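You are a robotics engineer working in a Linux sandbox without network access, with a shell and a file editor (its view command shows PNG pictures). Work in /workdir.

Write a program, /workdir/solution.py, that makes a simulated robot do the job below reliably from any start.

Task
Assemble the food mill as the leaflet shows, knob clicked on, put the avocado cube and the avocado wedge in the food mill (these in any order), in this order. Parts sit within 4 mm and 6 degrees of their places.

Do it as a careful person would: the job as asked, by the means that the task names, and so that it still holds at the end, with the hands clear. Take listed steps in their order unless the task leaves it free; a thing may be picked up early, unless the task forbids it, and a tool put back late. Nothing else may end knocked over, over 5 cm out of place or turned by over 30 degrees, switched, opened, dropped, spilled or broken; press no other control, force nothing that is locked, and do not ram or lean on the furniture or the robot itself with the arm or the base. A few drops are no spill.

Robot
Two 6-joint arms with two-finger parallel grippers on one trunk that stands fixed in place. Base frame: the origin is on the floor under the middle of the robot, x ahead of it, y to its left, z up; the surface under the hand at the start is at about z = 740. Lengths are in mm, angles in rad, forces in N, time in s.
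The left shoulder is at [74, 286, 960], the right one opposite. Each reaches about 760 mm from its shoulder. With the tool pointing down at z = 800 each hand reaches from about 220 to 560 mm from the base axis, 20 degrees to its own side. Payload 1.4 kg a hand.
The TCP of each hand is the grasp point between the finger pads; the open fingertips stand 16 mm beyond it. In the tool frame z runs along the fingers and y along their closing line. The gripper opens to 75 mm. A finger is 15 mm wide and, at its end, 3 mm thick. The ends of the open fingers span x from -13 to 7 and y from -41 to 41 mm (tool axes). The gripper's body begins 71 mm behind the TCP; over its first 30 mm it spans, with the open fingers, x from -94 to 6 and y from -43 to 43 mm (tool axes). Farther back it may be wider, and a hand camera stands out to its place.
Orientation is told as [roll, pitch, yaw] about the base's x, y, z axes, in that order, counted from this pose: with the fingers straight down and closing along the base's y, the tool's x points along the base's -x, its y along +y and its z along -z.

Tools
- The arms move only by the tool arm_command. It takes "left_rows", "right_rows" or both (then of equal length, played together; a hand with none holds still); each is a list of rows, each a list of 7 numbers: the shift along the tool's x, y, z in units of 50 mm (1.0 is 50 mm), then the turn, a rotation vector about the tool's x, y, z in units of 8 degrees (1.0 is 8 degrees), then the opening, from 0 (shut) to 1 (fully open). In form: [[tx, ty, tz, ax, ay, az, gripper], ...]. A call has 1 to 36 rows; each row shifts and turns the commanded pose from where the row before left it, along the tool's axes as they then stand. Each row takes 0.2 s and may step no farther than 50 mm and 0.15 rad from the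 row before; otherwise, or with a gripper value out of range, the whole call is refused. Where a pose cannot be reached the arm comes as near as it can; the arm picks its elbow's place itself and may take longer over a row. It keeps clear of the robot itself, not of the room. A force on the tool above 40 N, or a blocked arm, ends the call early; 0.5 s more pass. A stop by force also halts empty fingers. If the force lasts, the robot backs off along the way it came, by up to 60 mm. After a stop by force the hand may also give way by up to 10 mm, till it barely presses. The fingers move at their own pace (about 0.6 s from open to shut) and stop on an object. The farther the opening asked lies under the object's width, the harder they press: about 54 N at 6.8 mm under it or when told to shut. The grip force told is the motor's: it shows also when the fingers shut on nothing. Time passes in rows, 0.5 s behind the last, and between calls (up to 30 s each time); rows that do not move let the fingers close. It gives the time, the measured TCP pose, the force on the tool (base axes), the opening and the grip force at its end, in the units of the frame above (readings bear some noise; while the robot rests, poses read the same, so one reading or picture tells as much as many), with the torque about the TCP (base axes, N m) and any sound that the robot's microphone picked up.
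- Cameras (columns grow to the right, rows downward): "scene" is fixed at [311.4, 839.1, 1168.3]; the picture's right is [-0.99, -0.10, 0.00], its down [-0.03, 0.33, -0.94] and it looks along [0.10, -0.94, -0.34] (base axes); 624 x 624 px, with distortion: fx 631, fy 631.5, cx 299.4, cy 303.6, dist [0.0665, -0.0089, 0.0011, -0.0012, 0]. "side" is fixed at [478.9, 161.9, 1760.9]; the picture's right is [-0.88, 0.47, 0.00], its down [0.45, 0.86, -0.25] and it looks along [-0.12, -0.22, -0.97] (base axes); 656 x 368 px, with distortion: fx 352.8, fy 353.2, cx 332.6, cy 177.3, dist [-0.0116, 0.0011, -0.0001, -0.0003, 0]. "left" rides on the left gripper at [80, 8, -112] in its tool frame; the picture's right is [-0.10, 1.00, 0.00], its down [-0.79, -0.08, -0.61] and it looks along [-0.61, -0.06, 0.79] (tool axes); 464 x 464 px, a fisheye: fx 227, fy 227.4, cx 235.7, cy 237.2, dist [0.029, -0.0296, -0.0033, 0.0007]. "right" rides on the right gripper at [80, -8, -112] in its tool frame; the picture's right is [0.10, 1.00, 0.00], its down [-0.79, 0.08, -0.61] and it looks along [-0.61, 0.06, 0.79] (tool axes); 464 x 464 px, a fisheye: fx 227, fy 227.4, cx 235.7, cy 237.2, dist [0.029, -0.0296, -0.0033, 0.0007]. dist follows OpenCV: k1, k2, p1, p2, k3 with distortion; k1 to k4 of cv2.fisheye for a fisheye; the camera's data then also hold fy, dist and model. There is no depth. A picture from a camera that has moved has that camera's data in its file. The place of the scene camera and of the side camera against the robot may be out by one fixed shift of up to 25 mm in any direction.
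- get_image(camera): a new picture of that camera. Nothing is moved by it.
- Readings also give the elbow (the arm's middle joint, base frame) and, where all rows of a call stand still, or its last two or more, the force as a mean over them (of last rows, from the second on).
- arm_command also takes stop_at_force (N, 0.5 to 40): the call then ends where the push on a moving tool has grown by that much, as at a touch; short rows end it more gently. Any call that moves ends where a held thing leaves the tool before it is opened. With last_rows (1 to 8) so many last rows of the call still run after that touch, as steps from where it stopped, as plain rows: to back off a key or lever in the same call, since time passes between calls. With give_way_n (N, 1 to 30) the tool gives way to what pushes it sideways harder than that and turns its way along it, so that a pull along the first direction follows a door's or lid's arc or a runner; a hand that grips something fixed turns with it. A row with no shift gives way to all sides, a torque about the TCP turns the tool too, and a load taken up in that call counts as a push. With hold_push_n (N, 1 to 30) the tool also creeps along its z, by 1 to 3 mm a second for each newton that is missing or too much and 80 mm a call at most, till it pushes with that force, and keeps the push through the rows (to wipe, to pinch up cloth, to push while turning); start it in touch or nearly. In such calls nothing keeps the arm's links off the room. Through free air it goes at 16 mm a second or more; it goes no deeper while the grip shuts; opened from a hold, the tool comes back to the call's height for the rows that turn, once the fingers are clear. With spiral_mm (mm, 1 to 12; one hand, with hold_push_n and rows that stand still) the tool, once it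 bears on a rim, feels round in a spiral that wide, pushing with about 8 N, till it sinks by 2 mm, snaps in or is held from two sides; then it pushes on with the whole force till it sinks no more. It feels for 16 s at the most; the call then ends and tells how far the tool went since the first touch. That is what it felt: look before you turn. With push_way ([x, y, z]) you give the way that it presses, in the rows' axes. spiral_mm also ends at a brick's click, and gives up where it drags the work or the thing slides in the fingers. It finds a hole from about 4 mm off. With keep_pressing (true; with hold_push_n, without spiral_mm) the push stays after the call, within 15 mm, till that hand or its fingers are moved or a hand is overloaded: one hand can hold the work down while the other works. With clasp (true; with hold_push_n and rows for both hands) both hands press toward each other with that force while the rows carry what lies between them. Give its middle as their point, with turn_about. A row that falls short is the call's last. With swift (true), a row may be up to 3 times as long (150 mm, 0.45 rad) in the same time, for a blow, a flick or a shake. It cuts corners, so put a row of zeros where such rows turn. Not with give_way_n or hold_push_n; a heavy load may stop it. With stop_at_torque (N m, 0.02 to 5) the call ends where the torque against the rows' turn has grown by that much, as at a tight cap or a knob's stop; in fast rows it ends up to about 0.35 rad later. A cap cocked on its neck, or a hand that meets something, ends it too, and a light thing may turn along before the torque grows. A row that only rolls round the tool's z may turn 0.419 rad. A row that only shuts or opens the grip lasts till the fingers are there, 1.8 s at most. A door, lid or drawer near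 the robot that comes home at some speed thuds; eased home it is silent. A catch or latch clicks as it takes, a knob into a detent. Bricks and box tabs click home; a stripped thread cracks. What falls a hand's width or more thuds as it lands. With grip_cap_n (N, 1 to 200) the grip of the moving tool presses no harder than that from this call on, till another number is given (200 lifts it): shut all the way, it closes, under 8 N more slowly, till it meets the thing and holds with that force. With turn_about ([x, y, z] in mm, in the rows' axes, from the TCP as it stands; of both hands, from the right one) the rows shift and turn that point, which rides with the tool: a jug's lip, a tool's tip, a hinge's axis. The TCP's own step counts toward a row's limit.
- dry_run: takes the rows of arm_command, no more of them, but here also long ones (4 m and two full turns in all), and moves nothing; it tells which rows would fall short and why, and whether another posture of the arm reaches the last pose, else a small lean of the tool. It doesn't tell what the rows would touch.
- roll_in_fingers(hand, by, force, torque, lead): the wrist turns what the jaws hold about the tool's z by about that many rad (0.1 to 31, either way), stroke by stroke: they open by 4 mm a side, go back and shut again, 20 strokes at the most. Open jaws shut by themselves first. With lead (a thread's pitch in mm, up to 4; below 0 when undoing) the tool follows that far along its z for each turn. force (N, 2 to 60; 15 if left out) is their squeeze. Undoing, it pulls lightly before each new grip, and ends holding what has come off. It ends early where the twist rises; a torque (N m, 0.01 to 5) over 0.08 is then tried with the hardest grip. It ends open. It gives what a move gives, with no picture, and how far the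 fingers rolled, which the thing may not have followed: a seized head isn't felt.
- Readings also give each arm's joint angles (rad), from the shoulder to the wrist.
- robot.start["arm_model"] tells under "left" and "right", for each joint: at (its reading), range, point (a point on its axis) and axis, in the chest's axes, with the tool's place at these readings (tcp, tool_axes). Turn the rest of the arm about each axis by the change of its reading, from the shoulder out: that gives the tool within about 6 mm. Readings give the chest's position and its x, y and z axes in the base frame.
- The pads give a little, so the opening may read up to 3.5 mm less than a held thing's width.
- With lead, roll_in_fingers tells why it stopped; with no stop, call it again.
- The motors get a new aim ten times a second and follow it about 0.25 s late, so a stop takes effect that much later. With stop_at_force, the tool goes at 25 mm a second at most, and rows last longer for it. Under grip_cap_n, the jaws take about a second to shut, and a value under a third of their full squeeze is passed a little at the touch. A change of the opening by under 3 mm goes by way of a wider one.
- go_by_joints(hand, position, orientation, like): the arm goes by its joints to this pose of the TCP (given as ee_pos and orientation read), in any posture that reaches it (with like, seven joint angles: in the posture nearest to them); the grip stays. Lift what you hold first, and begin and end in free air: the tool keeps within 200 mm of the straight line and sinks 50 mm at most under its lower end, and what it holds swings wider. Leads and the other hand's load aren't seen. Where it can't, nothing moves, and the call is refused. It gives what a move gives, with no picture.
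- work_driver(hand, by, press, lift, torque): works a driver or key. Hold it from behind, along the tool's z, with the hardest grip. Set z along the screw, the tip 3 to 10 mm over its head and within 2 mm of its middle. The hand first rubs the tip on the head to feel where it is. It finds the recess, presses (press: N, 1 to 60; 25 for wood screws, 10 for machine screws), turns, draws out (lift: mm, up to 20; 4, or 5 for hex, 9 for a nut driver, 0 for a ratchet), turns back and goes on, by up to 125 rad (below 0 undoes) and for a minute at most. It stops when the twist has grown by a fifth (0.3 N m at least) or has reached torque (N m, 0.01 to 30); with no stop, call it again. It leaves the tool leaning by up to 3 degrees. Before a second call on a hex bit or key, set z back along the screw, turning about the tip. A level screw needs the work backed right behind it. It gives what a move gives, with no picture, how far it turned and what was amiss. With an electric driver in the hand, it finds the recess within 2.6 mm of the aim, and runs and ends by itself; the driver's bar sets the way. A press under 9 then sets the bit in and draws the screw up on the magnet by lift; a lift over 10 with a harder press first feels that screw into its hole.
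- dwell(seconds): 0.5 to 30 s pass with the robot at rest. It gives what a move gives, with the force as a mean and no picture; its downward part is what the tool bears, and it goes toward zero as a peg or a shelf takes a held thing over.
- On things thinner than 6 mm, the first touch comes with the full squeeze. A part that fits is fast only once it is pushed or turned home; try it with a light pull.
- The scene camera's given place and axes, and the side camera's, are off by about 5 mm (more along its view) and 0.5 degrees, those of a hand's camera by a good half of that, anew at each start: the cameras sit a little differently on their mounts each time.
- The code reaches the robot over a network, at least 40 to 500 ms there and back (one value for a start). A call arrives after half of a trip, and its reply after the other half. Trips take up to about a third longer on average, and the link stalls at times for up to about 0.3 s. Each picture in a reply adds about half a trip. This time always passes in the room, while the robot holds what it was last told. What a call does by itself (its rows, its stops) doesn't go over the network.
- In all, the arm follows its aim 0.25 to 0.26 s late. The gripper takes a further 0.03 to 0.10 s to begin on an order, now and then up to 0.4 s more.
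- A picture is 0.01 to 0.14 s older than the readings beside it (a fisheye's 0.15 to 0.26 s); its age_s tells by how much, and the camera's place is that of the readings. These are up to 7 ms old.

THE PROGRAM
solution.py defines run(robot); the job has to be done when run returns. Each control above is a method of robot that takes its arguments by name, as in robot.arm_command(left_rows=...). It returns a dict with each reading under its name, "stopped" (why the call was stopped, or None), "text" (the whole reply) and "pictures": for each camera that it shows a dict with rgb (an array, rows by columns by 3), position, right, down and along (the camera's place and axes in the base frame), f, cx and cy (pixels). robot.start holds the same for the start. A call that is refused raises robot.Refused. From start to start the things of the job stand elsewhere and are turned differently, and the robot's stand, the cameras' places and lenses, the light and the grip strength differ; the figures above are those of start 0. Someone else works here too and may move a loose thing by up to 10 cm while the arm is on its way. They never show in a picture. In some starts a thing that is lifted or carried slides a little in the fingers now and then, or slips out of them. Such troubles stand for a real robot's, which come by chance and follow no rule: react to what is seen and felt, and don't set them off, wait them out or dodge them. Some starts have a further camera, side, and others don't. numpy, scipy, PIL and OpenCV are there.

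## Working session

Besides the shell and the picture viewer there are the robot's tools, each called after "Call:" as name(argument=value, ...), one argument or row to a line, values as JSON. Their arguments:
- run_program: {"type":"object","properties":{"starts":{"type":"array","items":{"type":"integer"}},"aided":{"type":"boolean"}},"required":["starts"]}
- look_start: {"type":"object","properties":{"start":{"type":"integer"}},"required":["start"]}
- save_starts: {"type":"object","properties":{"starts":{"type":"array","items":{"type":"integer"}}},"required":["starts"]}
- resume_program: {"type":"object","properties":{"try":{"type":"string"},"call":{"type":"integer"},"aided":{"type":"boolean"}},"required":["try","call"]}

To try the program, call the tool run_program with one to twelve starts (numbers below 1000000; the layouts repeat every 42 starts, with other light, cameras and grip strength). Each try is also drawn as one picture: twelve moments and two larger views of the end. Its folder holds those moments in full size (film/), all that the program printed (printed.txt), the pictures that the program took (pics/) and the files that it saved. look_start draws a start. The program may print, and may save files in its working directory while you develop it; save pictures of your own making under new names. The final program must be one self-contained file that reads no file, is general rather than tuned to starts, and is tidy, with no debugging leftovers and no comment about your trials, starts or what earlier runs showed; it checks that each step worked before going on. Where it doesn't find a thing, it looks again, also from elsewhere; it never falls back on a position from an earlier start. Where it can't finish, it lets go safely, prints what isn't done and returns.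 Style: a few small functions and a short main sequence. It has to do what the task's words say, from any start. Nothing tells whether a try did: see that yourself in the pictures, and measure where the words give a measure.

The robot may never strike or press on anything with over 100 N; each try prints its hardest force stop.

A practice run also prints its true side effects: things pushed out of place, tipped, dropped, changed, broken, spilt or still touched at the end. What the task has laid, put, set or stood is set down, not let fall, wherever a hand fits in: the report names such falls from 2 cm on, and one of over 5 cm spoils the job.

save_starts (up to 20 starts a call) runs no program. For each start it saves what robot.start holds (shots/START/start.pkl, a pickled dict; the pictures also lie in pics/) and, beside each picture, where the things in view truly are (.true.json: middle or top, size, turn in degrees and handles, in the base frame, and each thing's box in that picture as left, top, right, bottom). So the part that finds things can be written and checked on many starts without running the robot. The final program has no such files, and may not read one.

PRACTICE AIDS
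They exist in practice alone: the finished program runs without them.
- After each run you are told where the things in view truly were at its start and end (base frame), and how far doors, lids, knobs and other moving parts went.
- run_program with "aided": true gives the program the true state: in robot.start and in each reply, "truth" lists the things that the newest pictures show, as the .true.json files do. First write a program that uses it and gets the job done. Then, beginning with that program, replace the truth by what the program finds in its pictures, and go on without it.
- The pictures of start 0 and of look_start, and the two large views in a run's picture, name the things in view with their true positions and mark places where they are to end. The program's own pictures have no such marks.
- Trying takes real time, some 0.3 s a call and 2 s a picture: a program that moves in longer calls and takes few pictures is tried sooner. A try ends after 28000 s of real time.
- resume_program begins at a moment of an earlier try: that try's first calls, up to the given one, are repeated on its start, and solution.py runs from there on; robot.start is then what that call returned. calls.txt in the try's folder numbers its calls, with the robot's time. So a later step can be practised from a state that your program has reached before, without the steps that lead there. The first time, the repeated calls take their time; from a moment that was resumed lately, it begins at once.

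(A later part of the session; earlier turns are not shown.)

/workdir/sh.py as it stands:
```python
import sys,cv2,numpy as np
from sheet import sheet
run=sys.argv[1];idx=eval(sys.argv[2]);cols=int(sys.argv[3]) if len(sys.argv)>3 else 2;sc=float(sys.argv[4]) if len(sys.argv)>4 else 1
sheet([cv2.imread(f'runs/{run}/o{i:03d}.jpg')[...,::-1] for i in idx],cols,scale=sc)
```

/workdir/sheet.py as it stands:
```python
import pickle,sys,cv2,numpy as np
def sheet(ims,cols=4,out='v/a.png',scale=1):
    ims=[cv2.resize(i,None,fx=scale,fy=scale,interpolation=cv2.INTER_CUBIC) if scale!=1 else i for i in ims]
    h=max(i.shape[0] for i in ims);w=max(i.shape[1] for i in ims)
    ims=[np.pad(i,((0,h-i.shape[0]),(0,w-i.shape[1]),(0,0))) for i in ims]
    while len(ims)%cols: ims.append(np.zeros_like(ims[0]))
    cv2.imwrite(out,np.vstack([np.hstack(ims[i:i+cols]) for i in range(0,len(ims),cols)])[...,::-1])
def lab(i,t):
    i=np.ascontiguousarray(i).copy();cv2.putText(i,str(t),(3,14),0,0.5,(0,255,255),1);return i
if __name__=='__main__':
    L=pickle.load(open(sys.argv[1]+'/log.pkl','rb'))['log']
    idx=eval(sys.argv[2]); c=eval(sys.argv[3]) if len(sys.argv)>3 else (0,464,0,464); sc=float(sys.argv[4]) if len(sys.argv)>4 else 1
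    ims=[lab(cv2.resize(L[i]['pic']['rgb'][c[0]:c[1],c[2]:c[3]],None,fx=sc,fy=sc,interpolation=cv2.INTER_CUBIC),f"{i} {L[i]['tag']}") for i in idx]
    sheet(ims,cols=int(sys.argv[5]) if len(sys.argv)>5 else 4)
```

```bash
cd /workdir; grep -v "found\|shift" runs/014_start3/log.txt | cut -c1-230 | sed -n 24,60p; python3 sh.py 014_start3 "[12,15,19,20]" 2 0.8
```

```text
[85 180s]   best_move disc [0. 0. 0.]
[85 180s] o11 disc moved [ 0.1 -0.  -0.2] drift [ 0.1  0.  -0.1] tilt0.2 z741.7 dis0.74(279)/0.71(341) T[ 581. -123.  793.] y-90 t0
[88 185s]   fingers 7.1 54.2N
[92 195s]   travel right [366.7  44.  941.4] off [-1.3 -2.5 -1.8] 0.9deg
[96 200s]   best_move basin [-3. 12.  0.]
[96 200s]   best_move basin [0. 3. 0.]
[96 200s]   best_move disc [0. 0. 0.]
[96 200s] o12 disc moved [ 0.   2.5 -1.6] drift [-0.5  4.  -1.7] [ 2.9  1.  -1.1] tilt3.0 rel[  0.5 -16.6  56.7] dis0.81(317)/0.50(227) hop0.87(768)/0.67(492) T[370.  37. 891.] y-37 t2
[100 204s] o13 disc moved [-0.2 -0.8  0. ] drift [-0.4 -0.8  0.2] [-0.2 -0.  -0. ] tilt0.2 rel[-1.6 -3.2 33.4] dis0.79(313)/0.50(123) hop0.87(781)/0.71(490) T[368.  48. 868.] y-38 t1
[104 207s] o14 disc moved [ 0.1 -0.4  0.4] drift [-0.  -0.5  0.2] [-0.1  0.  -0.1] tilt0.3 rel[-1.4 -1.9 23.9] dis0.69(310)/0.45(87) hop0.81(765)/0.70(491) T[368.  50. 858.] y-38 t2
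[109 212s] o15 disc moved [-0.5  0.9 -0.6] drift [-0.4  1.  -0.2] [-0.2 -0.  -0.1] tilt0.6 rel[-0.  -0.8 36.3] dis0.80(315)/0.43(149) hop0.87(796)/0.67(490) T[369.  50. 871.] y-38 t2
[113 215s] o16 disc moved [-0.2 -0.4  0.4] drift [-0.2 -0.4  0.1] [-0.1 -0.  -0. ] tilt0.3 rel[-0.9 -2.3 24.9] dis0.75(310)/0.44(90) hop0.81(774)/0.72(491) T[368.  50. 859.] y-38 t1
[118 219s] o17 disc moved [ 0.   0.6 -0.2] drift [ 0.1  0.5 -0.4] [ 0.1 -0.3  0.9] tilt0.4 rel[0.5 1.  5.8] dis0.63(228)/0.34(116) hop0.37(821)/0.27(493) T[370.  52. 841.] y-38 t2
[119 222s]   fingers 21.1 0.1N
[123 225s] o18 disc moved [ 0.3 -2.8 -0.3] drift [-0.4  0.5  0.3] [-0.1  0.3 -0.8] tilt3.0 rel[0.8 0.7 5.5] dis0.62(269)/0.40(143) hop0.78(892)/0.69(491) T[370.  50. 839.] y-37 t5
[125 234s] ==== BRING paddle
[125 234s] PLAN paddle R h4 p29 q[0.4 0.5 2.  0.2 1.7 0.3] -> h50 p30 q[ 0.8  0.5  1.7  0.3  1.6 -0. ] (True, np.float64(0.4))
[127 239s]   best_move paddle [0.  1.5 0. ]
[127 239s] o19 paddle moved [-0.1  0.5  0.3] drift tilt1.4 z752.1 pad0.78(276) T[ 463. -160.  800.] y-6 t2
[130 243s]   best_move paddle [-1.5  1.5  0. ]
[130 243s] o20 paddle moved [ 0.6 -0.9  0.3] drift [-0.5  0.7 -0.2] tilt1.2 z752.3 pad0.80(278)/0.66(309) T[ 463. -160.  800.] y-6 t2
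[133 248s]   fingers 16.8 54.4N
[137 257s]   travel right [368.6  45.  982. ] off [-1.3 -2.3 -3.7] 0.8deg
[141 265s]   best_move basin [-3.  10.5  0. ]
[141 265s]   best_move basin [-1.5  3.   0. ]
[141 265s]   best_move paddle [0. 0. 0.]
[141 265s] o21 paddle moved [-1.   5.5 -1.8] drift [-0.9  5.2 -1.5] [ 2.  -0.6 -3.8] tilt2.6 rel[  1.2 -11.  140.2] pad0.78(246)/0.79(149) dis0.68(213)/0.62(186) T[378.  46. 976.] y37 t3
[145 269s] o22 paddle moved [-1.3 -0.5  0. ] drift [-1.1 -0.3 -0.1] [ 0.  -0.1  0. ] tilt0.3 rel[ -2.4  -2.4 116.4] pad0.77(245)/0.82(159) dis0.76(217)/0.63(161) T[376.  54. 953.] y39 t2
[149 272s] o23 paddle moved [ 0.7 -1.3  0.2] drift [ 0.7 -1.2  0.2] [-0.1  0.  -0. ] tilt0.2 rel[ -0.3  -2.5 109.4] pad0.73(244)/0.82(153) dis0.75(218)/0.64(156) T[378.  54. 946.] y38 t2
[154 278s] o24 paddle moved [-0.7  1.  -0.3] drift [-0.7  1.  -0.2] [-0.  -0.1 -0. ] tilt0.1 rel[ -2.1  -1.5 113.9] pad0.78(246)/0.80(160) dis0.74(215)/0.64(159) T[376.  55. 950.] y39 t3
[158 280s] o25 paddle moved [-0.3  0.   0.3] drift [-0.3  0.   0.3] [-0.  -0.   0.1] tilt0.3 rel[  0.1  -0.3 114.4] pad0.80(246)/0.79(157) dis0.71(224)/0.66(160) T[378.  56. 951.] y39 t2
[162 284s] o26 paddle moved [ 0.6 -0.4  1.1] drift [ 0.5 -0.4  1.2] [-0.1 -0.1  0. ] tilt2.0 rel[  4.4   3.5 104.2] pad0.72(246)/0.79(150) dis0.74(232)/0.70(148) T[382.  58. 941.] y39 t2
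[163 287s]   fingers 31.6 0.1N
[167 291s] o27 paddle moved [-0.4  1.2  0.4] drift [ 0.5  2.4 -1.2] [ 0.   0.2 -0.1] tilt2.9 rel[  5.4   4.3 104.5] pad0.13(309)/0.14(201) dis0.44(152)/0.29(149) T[417.  92. 845.] y43 t38
[169 302s] ==== BRING spring
[169 302s] Traceback (most recent call last):
  File "solution.py", line 1362, in run
```

View /workdir/v/a.png

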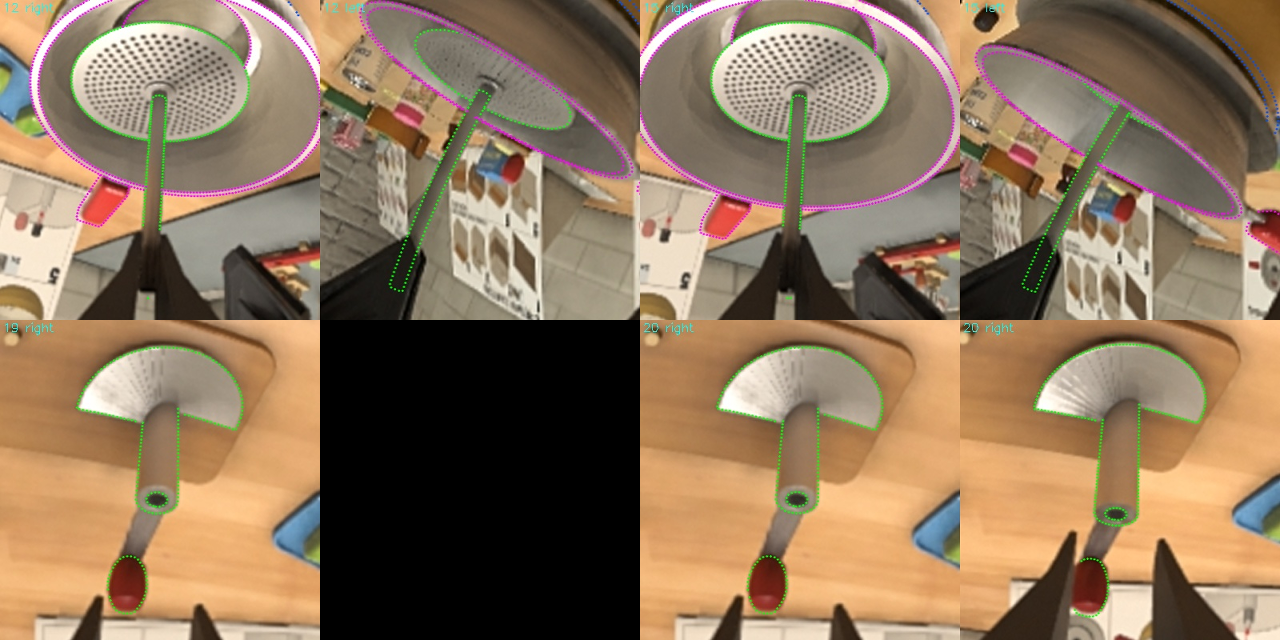

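```bash
cd /workdir && ls && wc -l src/*.py dbg.py && cat build.py && cat src/a_base.py src/b_edges.py
```

```text
G.pkl
__pycache__
ba.py
build.py
cam.py
dbg.py
dev.py
geo.py
lib.py
ob.py
offl.py
p1.py
p2.py
p3.py
p4.py
p5.py
p6.py
p7.py
pics
q1.py
q2.py
q3.py
q4.py
rec.py
rr.py
runs
sh.py
sheet.py
shots
solution.py
src
src_old1
start0
t1.py
t10.py
t11.py
t12.py
t2.py
t3.py
t4.py
t5.py
t6.py
t7.py
t8.py
t9.py
tab.py
v
x1.py
x2.py
x3.py
  207 src/a_base.py
  139 src/b_edges.py
   54 src/c_hand.py
  135 src/d_map.py
   61 src/e_things.py
  121 src/f_search.py
   55 src/g_room.py
  127 src/h_arm.py
  127 src/i_plan.py
  111 src/j_look.py
  115 src/k_steps.py
   91 dbg.py
 1343 total
import glob,sys
s='\n\n'.join(open(f).read().rstrip()+'\n' for f in sorted(glob.glob('/workdir/src/*.py')))
for f in sys.argv[1:]: s+='\n\n'+open(f).read()
open('/workdir/solution.py','w').write(s);print(len(s.splitlines()),'lines')
import cv2
import numpy as np
from scipy import ndimage
from scipy.optimize import least_squares
from scipy.spatial import cKDTree
from scipy.spatial.transform import Rotation

TABLE = 740.0
UP = np.array([0.0, 0.0, 1.0])


class Trouble(Exception):
    """A step that did not work out."""


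# ---------------------------------------------------------------- poses (4 x 4 matrices, mm)

def pose(at=(0, 0, 0), turn=np.eye(3)):
    at = np.asarray(at, float)
    out = np.zeros(np.broadcast_shapes(at.shape[:-1], turn.shape[:-2]) + (4, 4))
    out[..., :3, :3], out[..., :3, 3], out[..., 3, 3] = turn, at, 1
    return out


def spin(axis, angle):
    """Turn about the axis 'x', 'y' or 'z'."""
    i, j = {'x': (1, 2), 'y': (2, 0), 'z': (0, 1)}[axis]
    out = np.tile(np.eye(4), np.shape(angle) + (1, 1))
    out[..., i, i] = out[..., j, j] = np.cos(angle)
    out[..., j, i], out[..., i, j] = np.sin(angle), -np.sin(angle)
    return out


def nudge(six):
    """Pose from a shift in mm and a rotation vector in degrees."""
    six = np.asarray(six, float)
    turn = Rotation.from_rotvec(six[..., 3:].reshape(-1, 3), degrees=True).as_matrix()
    return pose(six[..., :3], turn.reshape(six.shape[:-1] + (3, 3)))


def six(frame):
    """Shift in mm and rotation vector in degrees of a pose."""
    turn = Rotation.from_matrix(frame[..., :3, :3].reshape(-1, 3, 3)).as_rotvec(degrees=True)
    return np.concatenate([frame[..., :3, 3], turn.reshape(frame.shape[:-2] + (3,))], -1)


def about(point, frame):
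    """The same move, made about another point."""
    return pose(point) @ frame @ pose(-np.asarray(point))


def lifted(frame, height):
    return pose(np.multiply.outer(height, UP)) @ frame


def apply(frame, points):
    return points @ np.swapaxes(frame[..., :3, :3], -1, -2) + frame[..., None, :3, 3]


def unit(vector):
    return vector / (norm(vector, axis=-1, keepdims=True) + 1e-12)


def wrap(angle):
    return (angle + np.pi) % (2 * np.pi) - np.pi


def azimuth(vector):
    return np.arctan2(vector[..., 1], vector[..., 0])


def pointing(at, heading, pitch=0.0):
    """Tool pose: fingers down, then tipped by pitch toward heading; the camera trails behind."""
    return pose(at) @ spin('z', heading) @ spin('y', np.pi - np.asarray(pitch))


def grid(*axes):
    return np.stack(np.meshgrid(*axes, indexing='ij'), -1).reshape(-1, len(axes))


def rising(value, low, high):
    return np.clip((value - low) / (high - low), 0, 1)


inv, norm = np.linalg.inv, np.linalg.norm

# ---------------------------------------------------------------- arm kinematics

UPPER_ARM, FOREARM, FOREARM_BEND, WRIST = 264.0, 252.24, 0.2402, 74.0
HAND = np.array([44.0, 0.0, 166.3])


def links(side, q):
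    """Frames at shoulder, elbow, forearm's end, wrist and TCP. side is 1 (right) or -1 (left)."""
    q = np.moveaxis(q, -1, 0)
    shoulder = pose([60, -300 * side, 960]) @ spin('z', side * q[0]) @ pose([20, 0, 0])
    elbow = shoulder @ spin('y', q[1]) @ pose(UPPER_ARM * UP)
    end = elbow @ spin('y', q[2] - FOREARM_BEND) @ pose(FOREARM * UP)
    wrist = end @ spin('y', q[3] + FOREARM_BEND) @ pose(WRIST * UP)
    tcp = wrist @ spin('x', side * (q[4] - np.pi / 2)) @ spin('z', side * q[5]) @ pose(HAND)
    return shoulder, elbow, end, wrist, tcp


def forward(side, q):
    return links(side, q)[-1]


def inverse(side, tcp):
    """Joint angles for a TCP pose, elbow up; nan where it is out of reach."""
    wrist = tcp[..., :3, 3] - tcp[..., :3, :3] @ HAND - [60, -300 * side, 960]
    swing = azimuth(wrist)
    local = spin('z', -swing) @ tcp
    slope = np.arctan2(local[..., 0, 2], local[..., 2, 2]) % (2 * np.pi)
    lean = -np.arcsin(np.clip(local[..., 1, 2], -1, 1))
    roll = np.arctan2(local[..., 1, 0], local[..., 1, 1])
    out = np.hypot(wrist[..., 0], wrist[..., 1]) - 20 - WRIST * np.sin(slope)
    up = wrist[..., 2] - WRIST * np.cos(slope)
    cosine = (out ** 2 + up ** 2 - UPPER_ARM ** 2 - FOREARM ** 2) / (2 * UPPER_ARM * FOREARM)
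    bend = np.arccos(np.where(np.abs(cosine) < 1, cosine, np.nan))
    lift = np.arctan2(out, up) - np.arctan2(FOREARM * np.sin(bend), UPPER_ARM + FOREARM * cosine)
    elbow = bend + FOREARM_BEND
    return np.stack([side * swing, lift, elbow, slope - lift - elbow, side * lean + np.pi / 2, side * roll], -1)


# ---------------------------------------------------------------- pictures

def picture_frame(picture):
    axes = np.array([picture['right'], picture['down'], picture['along']]).T
    return pose(picture['position'], Rotation.from_matrix(axes).as_matrix())


class View:
    """A hand camera's picture with the joint readings q, their error, and the camera's pose, sure within play (mm)."""

    def __init__(self, picture, arm, play=0.0):
        self.arm, self.width, self.rgb, self.play = arm, arm.width, picture['rgb'], play
        self.q = inverse(arm.side, picture_frame(picture) @ inv(arm.stated))
        self.correct(arm.offset)
        self.focal = np.array([picture['f'], picture['fy']])
        self.centre = np.array([picture['cx'], picture['cy']])
        self.lens = np.r_[np.asarray(picture['dist'])[::-1], 1.0]
        self.clear = np.ones(self.rgb.shape[:2], np.uint8)

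    def camera(self, error):
        return forward(self.arm.side, self.q + error) @ self.arm.mount

    def correct(self, error):
        self.error, self.frame = error, self.camera(error)
        self.eye, self.tool = self.frame[:3, 3], self.frame @ inv(self.arm.mount)

    def project(self, points):
        local = (points - self.eye) @ self.frame[:3, :3]
        side = np.hypot(local[..., 0], local[..., 1]) + 1e-9
        angle = np.minimum(np.arctan2(side, local[..., 2]), 1.3)
        return local[..., :2] * (angle * np.polyval(self.lens, angle ** 2) / side)[..., None] * self.focal + self.centre

    def lab(self, pixels):
        rgb = sample(self.rgb, pixels).astype(np.float32) / 255
        return cv2.cvtColor(rgb.reshape(1, -1, 3), cv2.COLOR_RGB2Lab).reshape(rgb.shape)

    def rays(self, pixels):
        """Directions of these pixels in the camera's axes."""
        flat = (pixels - self.centre) / self.focal
        angle = radius = norm(flat, axis=-1, keepdims=True)
        for _ in range(8):
            angle = np.minimum(radius / np.polyval(self.lens, angle ** 2), 1.3)
        return np.concatenate([unit(flat) * np.sin(angle), np.cos(angle)], -1)


def sample(image, pixels, blend=cv2.INTER_LINEAR):
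    """Values of a picture at any array of pixel places; 0 outside."""
    flat = pixels.reshape(-1, 2).astype(np.float32)
    table = np.pad(flat, ((0, 512 - len(flat) % 512), (0, 0))).reshape(-1, 512, 2)
    values = cv2.remap(image, table, None, blend)
    return values.reshape(table.size // 2, -1)[:len(flat)].reshape(pixels.shape[:-1] + image.shape[2:])


def tones(view):
    """Redness, yellowness and lightness of each pixel, as logarithms."""
    red, green, blue = np.log(cv2.GaussianBlur(view.rgb.astype(np.float32), (0, 0), 0.6) + 6).transpose(2, 0, 1)
    return np.dstack([red - green, green - blue, (red + green + blue) / 3])


def wood_tone(views):
    """The counter's tones in one camera's pictures; all colours are judged against them."""
    seen = np.vstack([tones(view)[::4, ::4].reshape(-1, 3) for view in views])
    return np.median(seen[(np.abs(seen - [0.27, 0.4, 5.2]) < [0.13, 0.2, 0.5]).all(1)], 0)


WOOD, RED, GREEN, YELLOW, BLUE, GREY, BLACK, EDGE = range(8)


def colours(view):
    """How surely each pixel has each colour, or lies on an edge."""
    tone = (tones(view) - view.arm.wood).astype(np.float32)
    red, yellow, light = tone.transpose(2, 0, 1)
    red = np.where(view.rgb[..., 0] > 251, np.maximum(red, 0), red)
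    black = rising(light, -0.55, -0.85) * rising(red, 0.25, 0.1)
    slope = norm(np.dstack([cv2.Sobel(tone, -1, 1, 0), cv2.Sobel(tone, -1, 0, 1)]), axis=2)
    return np.dstack([
        rising(np.abs(red), 0.2, 0.12) * rising(yellow, -0.2, -0.1) * rising(yellow, 0.32, 0.2) * rising(light, -0.7, -0.5),
        rising(red, 0.3, 0.5) * rising(yellow, 0.05, -0.1) * rising(yellow, -0.6, -0.5),
        rising(red, -0.2, -0.32) * rising(yellow, -0.05, 0.1),
        rising(yellow, 0.15, 0.3) * rising(np.abs(red + 0.05), 0.25, 0.18) * rising(light, -0.8, -0.6),
        rising(red + yellow, -0.85, -1.05),
        rising(red + yellow, -0.1, -0.3) * rising(red + yellow, -1.0, -0.8) * (1 - black),
        black, rising(slope, 0.08, 0.5)])
# ---------------------------------------------------------------- shapes, and fitting them to pictures

LIGHTER, LESS_RED, LESS_GREEN, ANY_EDGE = np.array([[1.0, 0, 0], [0, -1, 0], [0, 0.6, -0.8], [0, 0, 0]])


def along(line, step):
    """Evenly spaced points on a line given by its corners."""
    line = np.asarray(line, float)
    run = np.r_[0, np.cumsum(norm(np.diff(line, axis=0), axis=1))]
    marks = np.union1d(np.linspace(0, run[-1], int(run[-1] / step) + 2), run if len(line) < 12 else [])
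    return np.stack([np.interp(marks, run, column) for column in line.T], -1)


def ring(radius, z, count=64):
    angle = np.linspace(0, 2 * np.pi, count + 1)
    return np.stack([radius * np.cos(angle), radius * np.sin(angle), z + 0 * angle], -1)


def lathe(*profile, step=2.0):
    """Points on a turned body, from (radius, z) pairs."""
    return np.vstack([ring(r, z, max(int(6.3 * r / step), int(48 / step))) for r, z in along(profile, step)])


def rounded(length, width, corner, z):
    """Outline of a rectangle with round corners."""
    circle = ring(corner, z, 32)[:-1]
    line = circle + np.repeat([[1, 1, 0], [-1, 1, 0], [-1, -1, 0], [1, -1, 0]], 8, 0) * (np.array([length, width, 0]) / 2 - corner)
    return np.vstack([line, line[:1]])


def block(low, high, corner=0.0, step=2.0):
    """Points on a box with round edges."""
    points = grid(*[np.linspace(a, b, int((b - a) / step) + 2) for a, b in zip(low, high)])
    points = points[(np.isclose(points, low) | np.isclose(points, high)).any(1)]
    core = np.clip(points, np.add(low, corner), np.subtract(high, corner))
    return core + corner * unit(points - core)


class Shape:
    """Pieces (surface points, colour, edge) and lines (corners, edge). A convex piece has an edge:
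    the colour step (Lab) across its outline."""

    def __init__(self, pieces, lines=()):
        self.pieces, self.lines = pieces, list(lines)
        self.skin = np.vstack([points for points, _, _ in pieces])
        self.middle = (self.skin.min(0) + self.skin.max(0)) / 2
        self.size = norm(self.skin - self.middle, axis=1).max()

    def outline(self, view, frame, spacing=1.5):
        """Points on the edges that a view could show, their directions, and their colour steps."""
        lines, eye = list(self.lines), apply(inv(frame), view.eye[None])[0]
        for points, _, edge in self.pieces:
            if edge is not None:
                local = (points - eye) @ np.linalg.svd((points[::7].mean(0) - eye)[None])[2].T
                corners = cv2.convexHull((1000 * local[:, 1:] / local[:, :1]).astype(np.float32), returnPoints=False)[:, 0]
                line = points[np.r_[corners, corners[0]]]
                pixels = view.project(apply(frame, line)).astype(np.float32)
                lines.append((line if cv2.contourArea(pixels, True) > 0 else line[::-1], edge))
        found = []
        for line, edge in lines:
            run = np.r_[0, np.cumsum(norm(np.diff(view.project(apply(frame, line)), axis=0), axis=1))]
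            marks = np.arange(spacing / 2, run[-1], spacing)
            before, after = (np.stack([np.interp(marks + d, run, column) for column in line.T], -1) for d in (-0.3, 0.3))
            found.append(np.hstack([(before + after) / 2, unit(after - before), np.tile(edge, (len(marks), 1))]))
        return np.vstack(found)


def depth_picture(view, points):
    """For each pixel, how far it is to the nearest of these surface points."""
    depth = np.full(view.clear.shape, 1e4, np.float32)
    pixels = np.round(view.project(points)).astype(int)
    inside = ((pixels >= 0) & (pixels < depth.shape[::-1])).all(1)
    np.minimum.at(depth, (pixels[inside, 1], pixels[inside, 0]), norm(points[inside] - view.eye, axis=1).astype(np.float32))
    return cv2.dilate(cv2.erode(depth, np.ones((5, 5))), np.ones((7, 7)))


def visible(view, points, depth):
    pixels = view.project(points)
    return (sample(view.clear, pixels) > 0) & (sample(depth, pixels, cv2.INTER_NEAREST) > norm(points - view.eye, axis=-1) - 5)


def edge_profiles(view, frame, outline, offsets):
    """Pixels and normals of an outline, and the edge strength at these offsets along the normals."""
    points, directions, edges = np.hsplit(outline, 3)
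    pixels = view.project(apply(frame, points))
    way = unit(view.project(apply(frame, points + 0.1 * directions)) - pixels)
    normals = np.stack([way[..., 1], -way[..., 0]], -1)
    places = pixels[..., None, :] + offsets[:, None] * normals[..., None, :]
    change = view.lab(places + 0.8 * normals[..., None, :]) - view.lab(places - 0.8 * normals[..., None, :])
    signed = np.maximum(np.sum(change * edges[:, None], -1), 0)
    return pixels, normals, np.where(edges.any(1)[:, None], signed, norm(change * [0.7, 1, 1], axis=-1))


def nearest_edges(view, frame, outline, reach):
    """The edge in the picture that goes with each point of an outline, its normal, and a weight."""
    offsets = np.arange(-reach - 0.5, reach + 0.75, 0.5)
    pixels, normals, strength = edge_profiles(view, frame, outline, offsets)
    strength = ndimage.gaussian_filter(strength, (0.7, 0.7))
    left, middle, right = strength[:, :-2], strength[:, 1:-1], strength[:, 2:]
    merit = middle / (middle + 8) * np.exp(-0.5 * (offsets[1:-1] / reach) ** 2) * ((middle >= left) & (middle >= right))
    best = np.arange(len(pixels)), merit.argmax(1)
    bend = np.maximum(2 * middle[best] - left[best] - right[best], 1e-3)
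    offset = offsets[1:-1][best[1]] + np.clip(0.25 * (right[best] - left[best]) / bend, -0.25, 0.25)
    weight = (merit[best] > 0) * middle[best] ** 2 / (middle[best] ** 2 + 9)
    return pixels + offset[:, None] * normals, normals, weight


def fit(shapes, views, place, spread, reaches=(4, 3, 2, 1.5), others=None):
    """Move shapes onto the edges in the views. place(x, i, j) is the pose of shape i in view j for the
    numbers x, which start at 0 and are trusted within spread; others are points that may hide edges in each view.
    Gives x, and for each shape and view how many outline points lie on edges and how many there are."""
    spread = np.asarray(spread, float) + 1e-4
    x, steps = np.zeros(len(spread)), np.vstack([np.zeros(len(spread)), 0.01 * np.eye(len(spread))])
    for reach in reaches:
        found = []
        for j, view in enumerate(views):
            frames = [place(x + steps, i, j) for i in range(len(shapes))]
            depth = depth_picture(view, np.vstack((others or [])[j:j + 1] + [apply(f[0], s.skin) for s, f in zip(shapes, frames)]))
            for i, (shape, frame) in enumerate(zip(shapes, frames)):
                outline = shape.outline(view, frame[0])
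                outline = outline[visible(view, apply(frame[0], outline[:, :3]), depth)]
                if len(outline):
                    edges, normals, weight = nearest_edges(view, frame[0], outline, reach)
                    misses = np.sum((view.project(apply(frame, outline[:, :3])) - edges) * normals, -1)
                    found.append(np.vstack([0 * weight + i * len(views) + j, weight, misses[0], 100 * (misses[1:] - misses[0])]))
        found = np.hstack(found + [np.zeros((3 + len(x), 0))])
        (slot, weight, miss), slope, change = found[:3], found[3:], np.zeros(len(x))
        for width in (reach, reach / 2, reach / 3, reach / 4):
            trust = weight / (1 + ((miss + change @ slope) / width) ** 2) ** 2
            change = -np.linalg.solve(slope * trust @ slope.T + np.diag(spread ** -2.0), slope @ (trust * miss) + x / spread ** 2)
        x = x + change
    counts = [np.bincount(slot.astype(int), w, len(shapes) * len(views)) for w in (weight * (np.abs(miss + change @ slope) < 0.8), None)]
    return x, *np.reshape(counts, (2, len(shapes), len(views)))


def edge_score(view, frames, outline, reach=1.0):
    """How well an outline lies on edges at each of these poses."""
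    strength = edge_profiles(view, frames, outline, np.array([-reach, 0, reach]))[2].max(-1)
    return np.mean(strength / (strength + 8), -1)
```

```bash
cd /workdir && cat src/c_hand.py src/d_map.py src/e_things.py
```

```text
# ---------------------------------------------------------------- the hand's shape, in the tool frame

FINGER = np.array([  # z, x of the back, thickness; the front is at x = 7
    [15, -6, 2.5], [8, -12.5, 3.5], [0, -20, 5], [-10, -28, 6.6], [-16, -33, 8.6], [-26, -43, 12.9],
    [-34, -53, 16.2], [-42, -66, 19.5], [-50, -85, 22], [-54, -94, 23], [-70, -94, 24]])
FINGER_EDGE = np.array([  # the open finger's outline as the hand's own camera sees it
    [7, 57.0, -42], [7, 53.7, -34], [7, 49.95, -25], [7, 46.1, -16], [7, 44.15, -10], [7, 42.45, 0], [7, 41.0, 8],
    [7, 39.8, 14.4], [7, 37.5, 14.4], [-4.3, 37.5, 14.4], [-6.4, 37.5, 12], [-13.8, 37.5, 4], [-19.7, 37.5, -4],
    [-25.9, 37.5, -14], [-33.7, 37.5, -26]])
OPEN_FINGERS = Shape([(FINGER_EDGE, BLACK, None)], [(FINGER_EDGE[::-1], LIGHTER), (FINGER_EDGE * [1, -1, 1], LIGHTER)])


def hand_solids(width):
    """Convex pieces: slices of both fingers, then the slide, the body and the wrist."""
    cuts = [grid([back, 7], [width / 2, width / 2 + thick], [z]) for z, back, thick in FINGER]
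    slices = [np.vstack(pair) * [1, side, 1] for pair in zip(cuts, cuts[1:]) for side in (1, -1)]
    return slices + [grid([-92, 7], [-width / 2 - 24, width / 2 + 24], [-72, -62]), grid([-94, 6], [-45, 45], [-100, -70]),
                     np.vstack([ring(31, -95, 16), ring(31, -200, 16)]) - [HAND[0], 0, 0]]


def finger_skins(width, step):
    z = np.arange(15, -66, -step)
    back, thick = (np.interp(-z, -FINGER[:, 0], FINGER[:, k]) for k in (1, 2))
    finger = np.vstack([grid(np.linspace(b, 7, int(2 + (7 - b) / step / 2)), [width / 2, width / 2 + t], [h]) for h, b, t in zip(z, back, thick)])
    return np.vstack([finger, finger * [1, -1, 1]])


def hand_skin(width):
    """Points on the fingers, and with some room to spare on the body, the wrist and the camera."""
    side = max(47, width / 2 + 26)
    return np.vstack([finger_skins(width, 4), block([-96, -side, -100], [9, side, -62], 4, 11),
                      lathe((36, -112), (36, -200), step=15) - [HAND[0], 0, 0], along([[0, 0, -112], [60, 0, -112]], 8),
                      block([60, -27, -132], [100, 27, -92], 20, 9)])


def mask_hands(view, *hands):
    """Mark the black corners of a view, and these hands (pose, opening), as not usable."""
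    hidden = np.ones(view.clear.shape, np.uint8)
    cv2.circle(hidden, tuple(view.centre.astype(int)), 240, 0, -1)
    for tool, width in hands:
        for solid in hand_solids(width):
            hull = cv2.convexHull(view.project(apply(tool, solid)).astype(np.float32))
            cv2.fillConvexPoly(hidden, np.round(hull).astype(np.int32), 1)
    view.clear = 1 - cv2.dilate(hidden, np.ones((4, 4)), borderValue=1, borderType=cv2.BORDER_CONSTANT)


def find_mount(views):
    """The camera's true pose on the hand, from where the open fingers show in these views."""
    stated, first = views[0].arm.stated, views[0]
    tries = stated @ nudge(grid(*[np.arange(-7.5, 8, 1.5)] * 2, np.arange(-12, 13, 1.5), [0], [0], [0]))
    outline = OPEN_FINGERS.outline(first, first.tool, 6)
    rough = tries[edge_score(first, first.frame @ inv(tries), outline).argmax()]
    x = fit([OPEN_FINGERS], views, lambda x, i, j: views[j].frame @ inv(rough @ nudge(x)), [3, 3, 3, 0.1, 0.1, 0.1])[0]
    return rough @ nudge(x)
# ---------------------------------------------------------------- self-calibration from matched features

PLAY = np.radians([0.2, 0.15, 0.15, 0.2, 0.3, 0.25])
WORK_AREA = np.array([[150, -520], [760, 520]])


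def counter_grid(step, z=TABLE):
    x, y = (np.arange(low, high, step) for low, high in WORK_AREA.T)
    return grid(x, y, [z]).reshape(len(x), len(y), 3)


def add_features(view):
    grey = cv2.cvtColor(view.rgb, cv2.COLOR_RGB2GRAY)
    sift = cv2.SIFT_create(contrastThreshold=0.012, edgeThreshold=8, enable_precise_upscale=True)
    keys, codes = sift.detectAndCompute(grey, cv2.erode(view.clear, np.ones((9, 9))))
    small = [i for i, key in enumerate(keys) if key.size < 9]
    view.spots = view.rays(np.array([keys[i].pt for i in small]).reshape(-1, 2))
    view.codes = np.sqrt(codes[small] / codes[small].sum(1, keepdims=True)) if small else np.zeros((0, 128))


def add_grain(view):
    """The counter's wood grain as seen from straight above, and where a whole patch of it shows."""
    places = counter_grid(1.5)
    pixels = view.project(places)
    light = np.log(sample(view.rgb.astype(np.float32).sum(2), pixels) + 10)
    steep = norm(places - view.eye, axis=-1) < 1.8 * (view.eye[2] - TABLE)
    wood = (sample(colours(view)[..., WOOD] * view.clear, pixels) > 0.3) & steep
    view.grain = cv2.GaussianBlur(light, (0, 0), 1.2) - cv2.GaussianBlur(light, (0, 0), 4)
    view.grain_clear = ndimage.minimum_filter(wood, 37, mode='constant')
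    view.grain_frame = view.frame


def grain_rays(view, cells):
    return unit(apply(inv(view.grain_frame), np.c_[WORK_AREA[0] + 1.5 * cells, np.full(len(cells), TABLE)]))


def match_grain(a, b):
    """Rays of the patches of counter that two views share."""
    found = []
    for row, column in 16 * np.argwhere((a.grain_clear & b.grain_clear)[::16, ::16]):
        if min(row, column, len(a.grain) - row - 1, len(a.grain[0]) - column - 1) < 24:
            continue
        score = cv2.matchTemplate(b.grain[row - 24:row + 25, column - 24:column + 25],
                                  a.grain[row - 14:row + 15, column - 14:column + 15], cv2.TM_CCOEFF_NORMED)
        r, c = np.unravel_index(score.argmax(), score.shape)
        if score[r, c] > 0.65 and 0 < r < 20 and 0 < c < 20:
            slope = np.array([score[r + 1, c] - score[r - 1, c], score[r, c + 1] - score[r, c - 1]]) / 2
            bend = 2 * score[r, c] - np.array([score[r + 1, c] + score[r - 1, c], score[r, c + 1] + score[r, c - 1]])
            if bend.min() > 0.02:
                found.append([row, column, *(slope / bend + [row + r - 10, column + c - 10])])
    found = np.reshape(found, (-1, 4))
    return grain_rays(a, found[:, :2]), grain_rays(b, found[:, 2:])


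def match_features(a, b, limit):
    """Rays of the features that two views share."""
    if min(len(a.codes), len(b.codes)) < 3:
        return np.zeros((0, 3)), np.zeros((0, 3))
    likeness = a.codes @ b.codes.T
    best, rows = likeness.argmax(1), np.arange(len(likeness))
    second, first = np.partition(likeness, -2, axis=1)[:, -2:].T
    good = (likeness.argmax(0)[best] == rows) & (1 - first < 0.56 * (1 - second))
    good &= np.abs(skew(a.frame, a.spots, b.frame, b.spots[best])) < limit
    return a.spots[good], b.spots[best[good]]


def turned(frames, rays):
    return (frames[..., :3, :3] @ rays[..., None])[..., 0]


def skew(frames_a, rays_a, frames_b, rays_b):
    """How far (px) two rays are from meeting."""
    b, base = turned(frames_b, rays_b), frames_b[..., :3, 3] - frames_a[..., :3, 3]
    cross_a, cross_b = np.cross(base, turned(frames_a, rays_a)), np.cross(base, b)
    return 227 * np.sum(cross_a * b, -1) / np.sqrt(np.sum(cross_a ** 2 + cross_b ** 2, -1) + 1)


def land(frames, rays, z=TABLE):
    """Where rays meet a level plane."""
    eye, way = frames[..., :3, 3], turned(frames, rays)
    return eye + way * (z - eye[..., 2:]) / way[..., 2:]


def apart_on_counter(frames_a, rays_a, frames_b, rays_b):
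    gap = (land(frames_a, rays_a) - land(frames_b, rays_b))[..., :2] * [0.7, 0.4]
    return gap.reshape(gap.shape[:-2] + (-1,))


class Atlas:
    """All pictures so far. What they share tells how far each joint is from its reading."""

    def __init__(self):
        self.views, self.ties = [], []

    def add(self, view, limit):
        add_features(view)
        gaps = [norm(old.eye - view.eye) for old in self.views]
        unlike = [gap + 200 * norm(old.frame[:3, :3] - view.frame[:3, :3]) for old, gap in zip(self.views, gaps)]
        for i in [i for i in np.argsort(unlike) if gaps[i] > 30][:8]:
            self.ties.append((i, len(self.views), skew, *match_features(self.views[i], view, limit)))
        self.views.append(view)

    def anchor(self, first=0):
        """Tie the views from first on to the counter's plane by its grain."""
        for view in self.views[first:]:
            add_grain(view)
        self.ties += [(i, j, apart_on_counter, *match_grain(self.views[i], self.views[j]))
                      for i, j, measure, _, _ in self.ties if j >= first and measure is skew]

    def adjust(self, widths, first=0):
        """Solve for the joint errors of the views from first on; widths (px) damp false matches."""
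        ties = [tie for tie in self.ties if tie[1] >= first and len(tie[3])]
        free, steps = self.views[first:], np.vstack([np.zeros(6), 1e-4 * np.eye(6)])
        for width in widths:
            stiff, pull = self.expectation(free, first == 0)
            frames = {k: self.views[k].camera(self.views[k].error + steps)[:, None] for tie in ties for k in tie[:2]}
            for i, j, measure, rays_i, rays_j in ties:
                a, b = frames[i], frames[j]
                miss = measure(a[0], rays_i, b[0], rays_j)
                slope = 1e4 * (np.vstack([measure(a[1:], rays_i, b[0], rays_j), measure(a[0], rays_i, b[1:], rays_j)]) - miss)
                slots = (6 * (np.array([[i], [j]]) - first) + np.arange(6)).ravel()
                slope, slots = slope[slots >= 0], slots[slots >= 0]
                trust = 4 / (1 + (miss / width) ** 2) ** 2 / max(1, width ** 2)
                stiff[np.ix_(slots, slots)] += slope * trust @ slope.T
                pull[slots] += slope @ (trust * miss)
            for view, change in zip(free, np.linalg.solve(stiff, pull).reshape(-1, 6)):
                view.correct(view.error - change)

    @staticmethod
    def expectation(views, learn):
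        """Joint errors lie near each arm's offsets, or near each other while those are being learnt."""
        same = np.array([[a.arm is b.arm for b in views] for a in views])
        cover = np.kron(np.eye(len(views)), np.diag(PLAY ** 2)) + learn * np.kron(same, np.radians(3) ** 2 * np.eye(6))
        stiff = inv(cover)
        return stiff, stiff @ np.ravel([view.error - (not learn) * view.arm.offset for view in views])
# ---------------------------------------------------------------- the things (origin under the middle, z up)

class Thing(Shape):
    """A shape with a name and a pose. Its first piece is the one that stands out most in pictures."""

    def __init__(self, name, pieces, lines=(), lies=()):
        super().__init__(pieces, [(line, ANY_EDGE) for line in lines])
        self.name, self.lies, self.frame = name, lies, None
        terms = [(points, colour) for points, colour, _ in pieces if colour is not None]
        terms += [(np.vstack([along(line, 2) for line in lines]), EDGE)] if len(lines) else []
        marks, rng, skin = [], np.random.default_rng(0), cKDTree(self.skin)
        for points, colour in terms:
            halo = points + 8 * unit(points - points.mean(0))
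            halo = halo[np.argsort(-skin.query(halo)[0])[:len(halo) // 2]]
            marks += [np.c_[rng.choice(spots, 48), np.full((48, 2), [colour, sign])] for spots, sign in ((points, 1), (halo, -0.7 * (colour != WOOD)))]
        self.marks = np.stack(marks, 1).reshape(-1, 5)

    @property
    def centre(self):
        return apply(self.frame, self.middle[None])[0]


def blade(radius, angle):
    return np.stack([radius * np.cos(angle), radius * np.sin(angle), 1 + 17.7 * (angle / np.pi - 0.5)], -1)


def chunk(length, taper):
    """A piece of avocado: widest at the top, and thinner toward its ends."""
    x, y, z = block([-10.75, -length / 2, 0], [10.75, length / 2, 23.3], 4).T
    end, flare = taper * (2 * y / length) ** 2, 0.88 + z / 95
    return np.stack([x * (1 - end) * flare, y * (1 if taper else flare), z + end * (10.5 - 1.3 * z)], -1)


POST_TOP, TUBE_TOP, RIM, SEAT = 106.0, 70.5, 68.0, 4.0
ON_SIDE, ANY_WAY = [90], range(5, 125, 5)
HALF_TURN = np.linspace(0.5, 1.5, 64) * np.pi
CRANK_GRIP = lathe(*[(9.7 - 4.4 * s * s, 83.5 + 13.5 * s) for s in np.linspace(-1, 1, 13)]) + [48.6, 0, 0]

BASIN = Thing('basin', [(lathe((42, 0), (58, 18), (68, 44), (71, 66)), YELLOW, None), (lathe((50, 66), (66, 70)), GREY, None),
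                        (lathe((0, 4), (42, 4), step=3), None, None)],
              [ring(72.5, 72), ring(67, 72)])
HOPPER = Thing('hopper', [(block([90, -11.5, 54], [152, 11.5, 68], 3), RED, LESS_RED), (block([74, -8, 60], [90, 8, 64]), None, None),
                          (lathe((40, SEAT), (45.6, SEAT), (46, 18), (71.6, RIM), (76, RIM), (60, 40)), None, None),
                          (lathe((60, 40), (76, 36.5), (64, 36), (64, 27), (53, 27), (48, 18), (48, 0)), None, None)],
               [ring(76, RIM), ring(71.6, RIM), ring(40, SEAT), ring(76, 36.5), ring(48, 0)])
DISC = Thing('disc', [(lathe((0, 2), (44.5, 2)), GREY, None), (lathe((3.5, 8), (3.5, POST_TOP), (0, POST_TOP)), None, ANY_EDGE),
                      (lathe((7, 0), (7, 5)), None, None)], [ring(44.5, 2)], ANY_WAY)
PADDLE = Thing('paddle', [(CRANK_GRIP, RED, LESS_RED), (lathe((8.8, 0), (8.8, TUBE_TOP), (4.4, TUBE_TOP)), GREY, ANY_EDGE),
                          (blade(*grid(np.arange(9, 42.5, 1.5), HALF_TURN).T), GREY, None),
                          (block([9, -6, 66], [54, 6, 70]), GREY, None)],
               [np.vstack([blade(12, HALF_TURN[:1]), blade(42, HALF_TURN), blade(12, HALF_TURN[-1:])]), ring(4.4, TUBE_TOP)], ANY_WAY)
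SPRING = Thing('spring', [(lathe((7.2, 0), (7.2, 20)), GREY, ANY_EDGE), (lathe((6, 0), (6, 20)), EDGE, None)], [], ON_SIDE)
KNOB = Thing('knob', [(lathe((5, 0), (9.5, 0), (11.4, 1.9), (11.4, 16.1), (9.5, 18), (0, 18)), BLACK, LIGHTER)], [], ON_SIDE)
CUBE = Thing('avocado cube', [(chunk(28, 0), GREEN, LESS_GREEN)])
WEDGE = Thing('avocado wedge', [(chunk(47, 0.4), GREEN, LESS_GREEN)])
DISH = Thing('dish', [(along(rounded(116, 60, 14, 5), 2), BLUE, None), (along(rounded(122, 66, 17, 9), 2), None, None),
                      (block([-55, -27, 3], [55, 27, 4]), None, None)], [rounded(126, 70, 19, 9)])
BOARD = Thing('board', [(along(rounded(150, 100, 10, 12), 2), EDGE, None), (block([-74, -49, 11], [74, 49, 12]), WOOD, None),
                        (lathe((3.5, 12), (3.5, 34)) - [28, 0, 0], EDGE, None), (lathe((3.5, 12), (3.5, 22)) + [52, -28, 0], EDGE, None)],
              [rounded(150, 100, 10, 12)])
THINGS = [BASIN, HOPPER, DISH, BOARD, DISC, PADDLE, WEDGE, CUBE, KNOB, SPRING]
```

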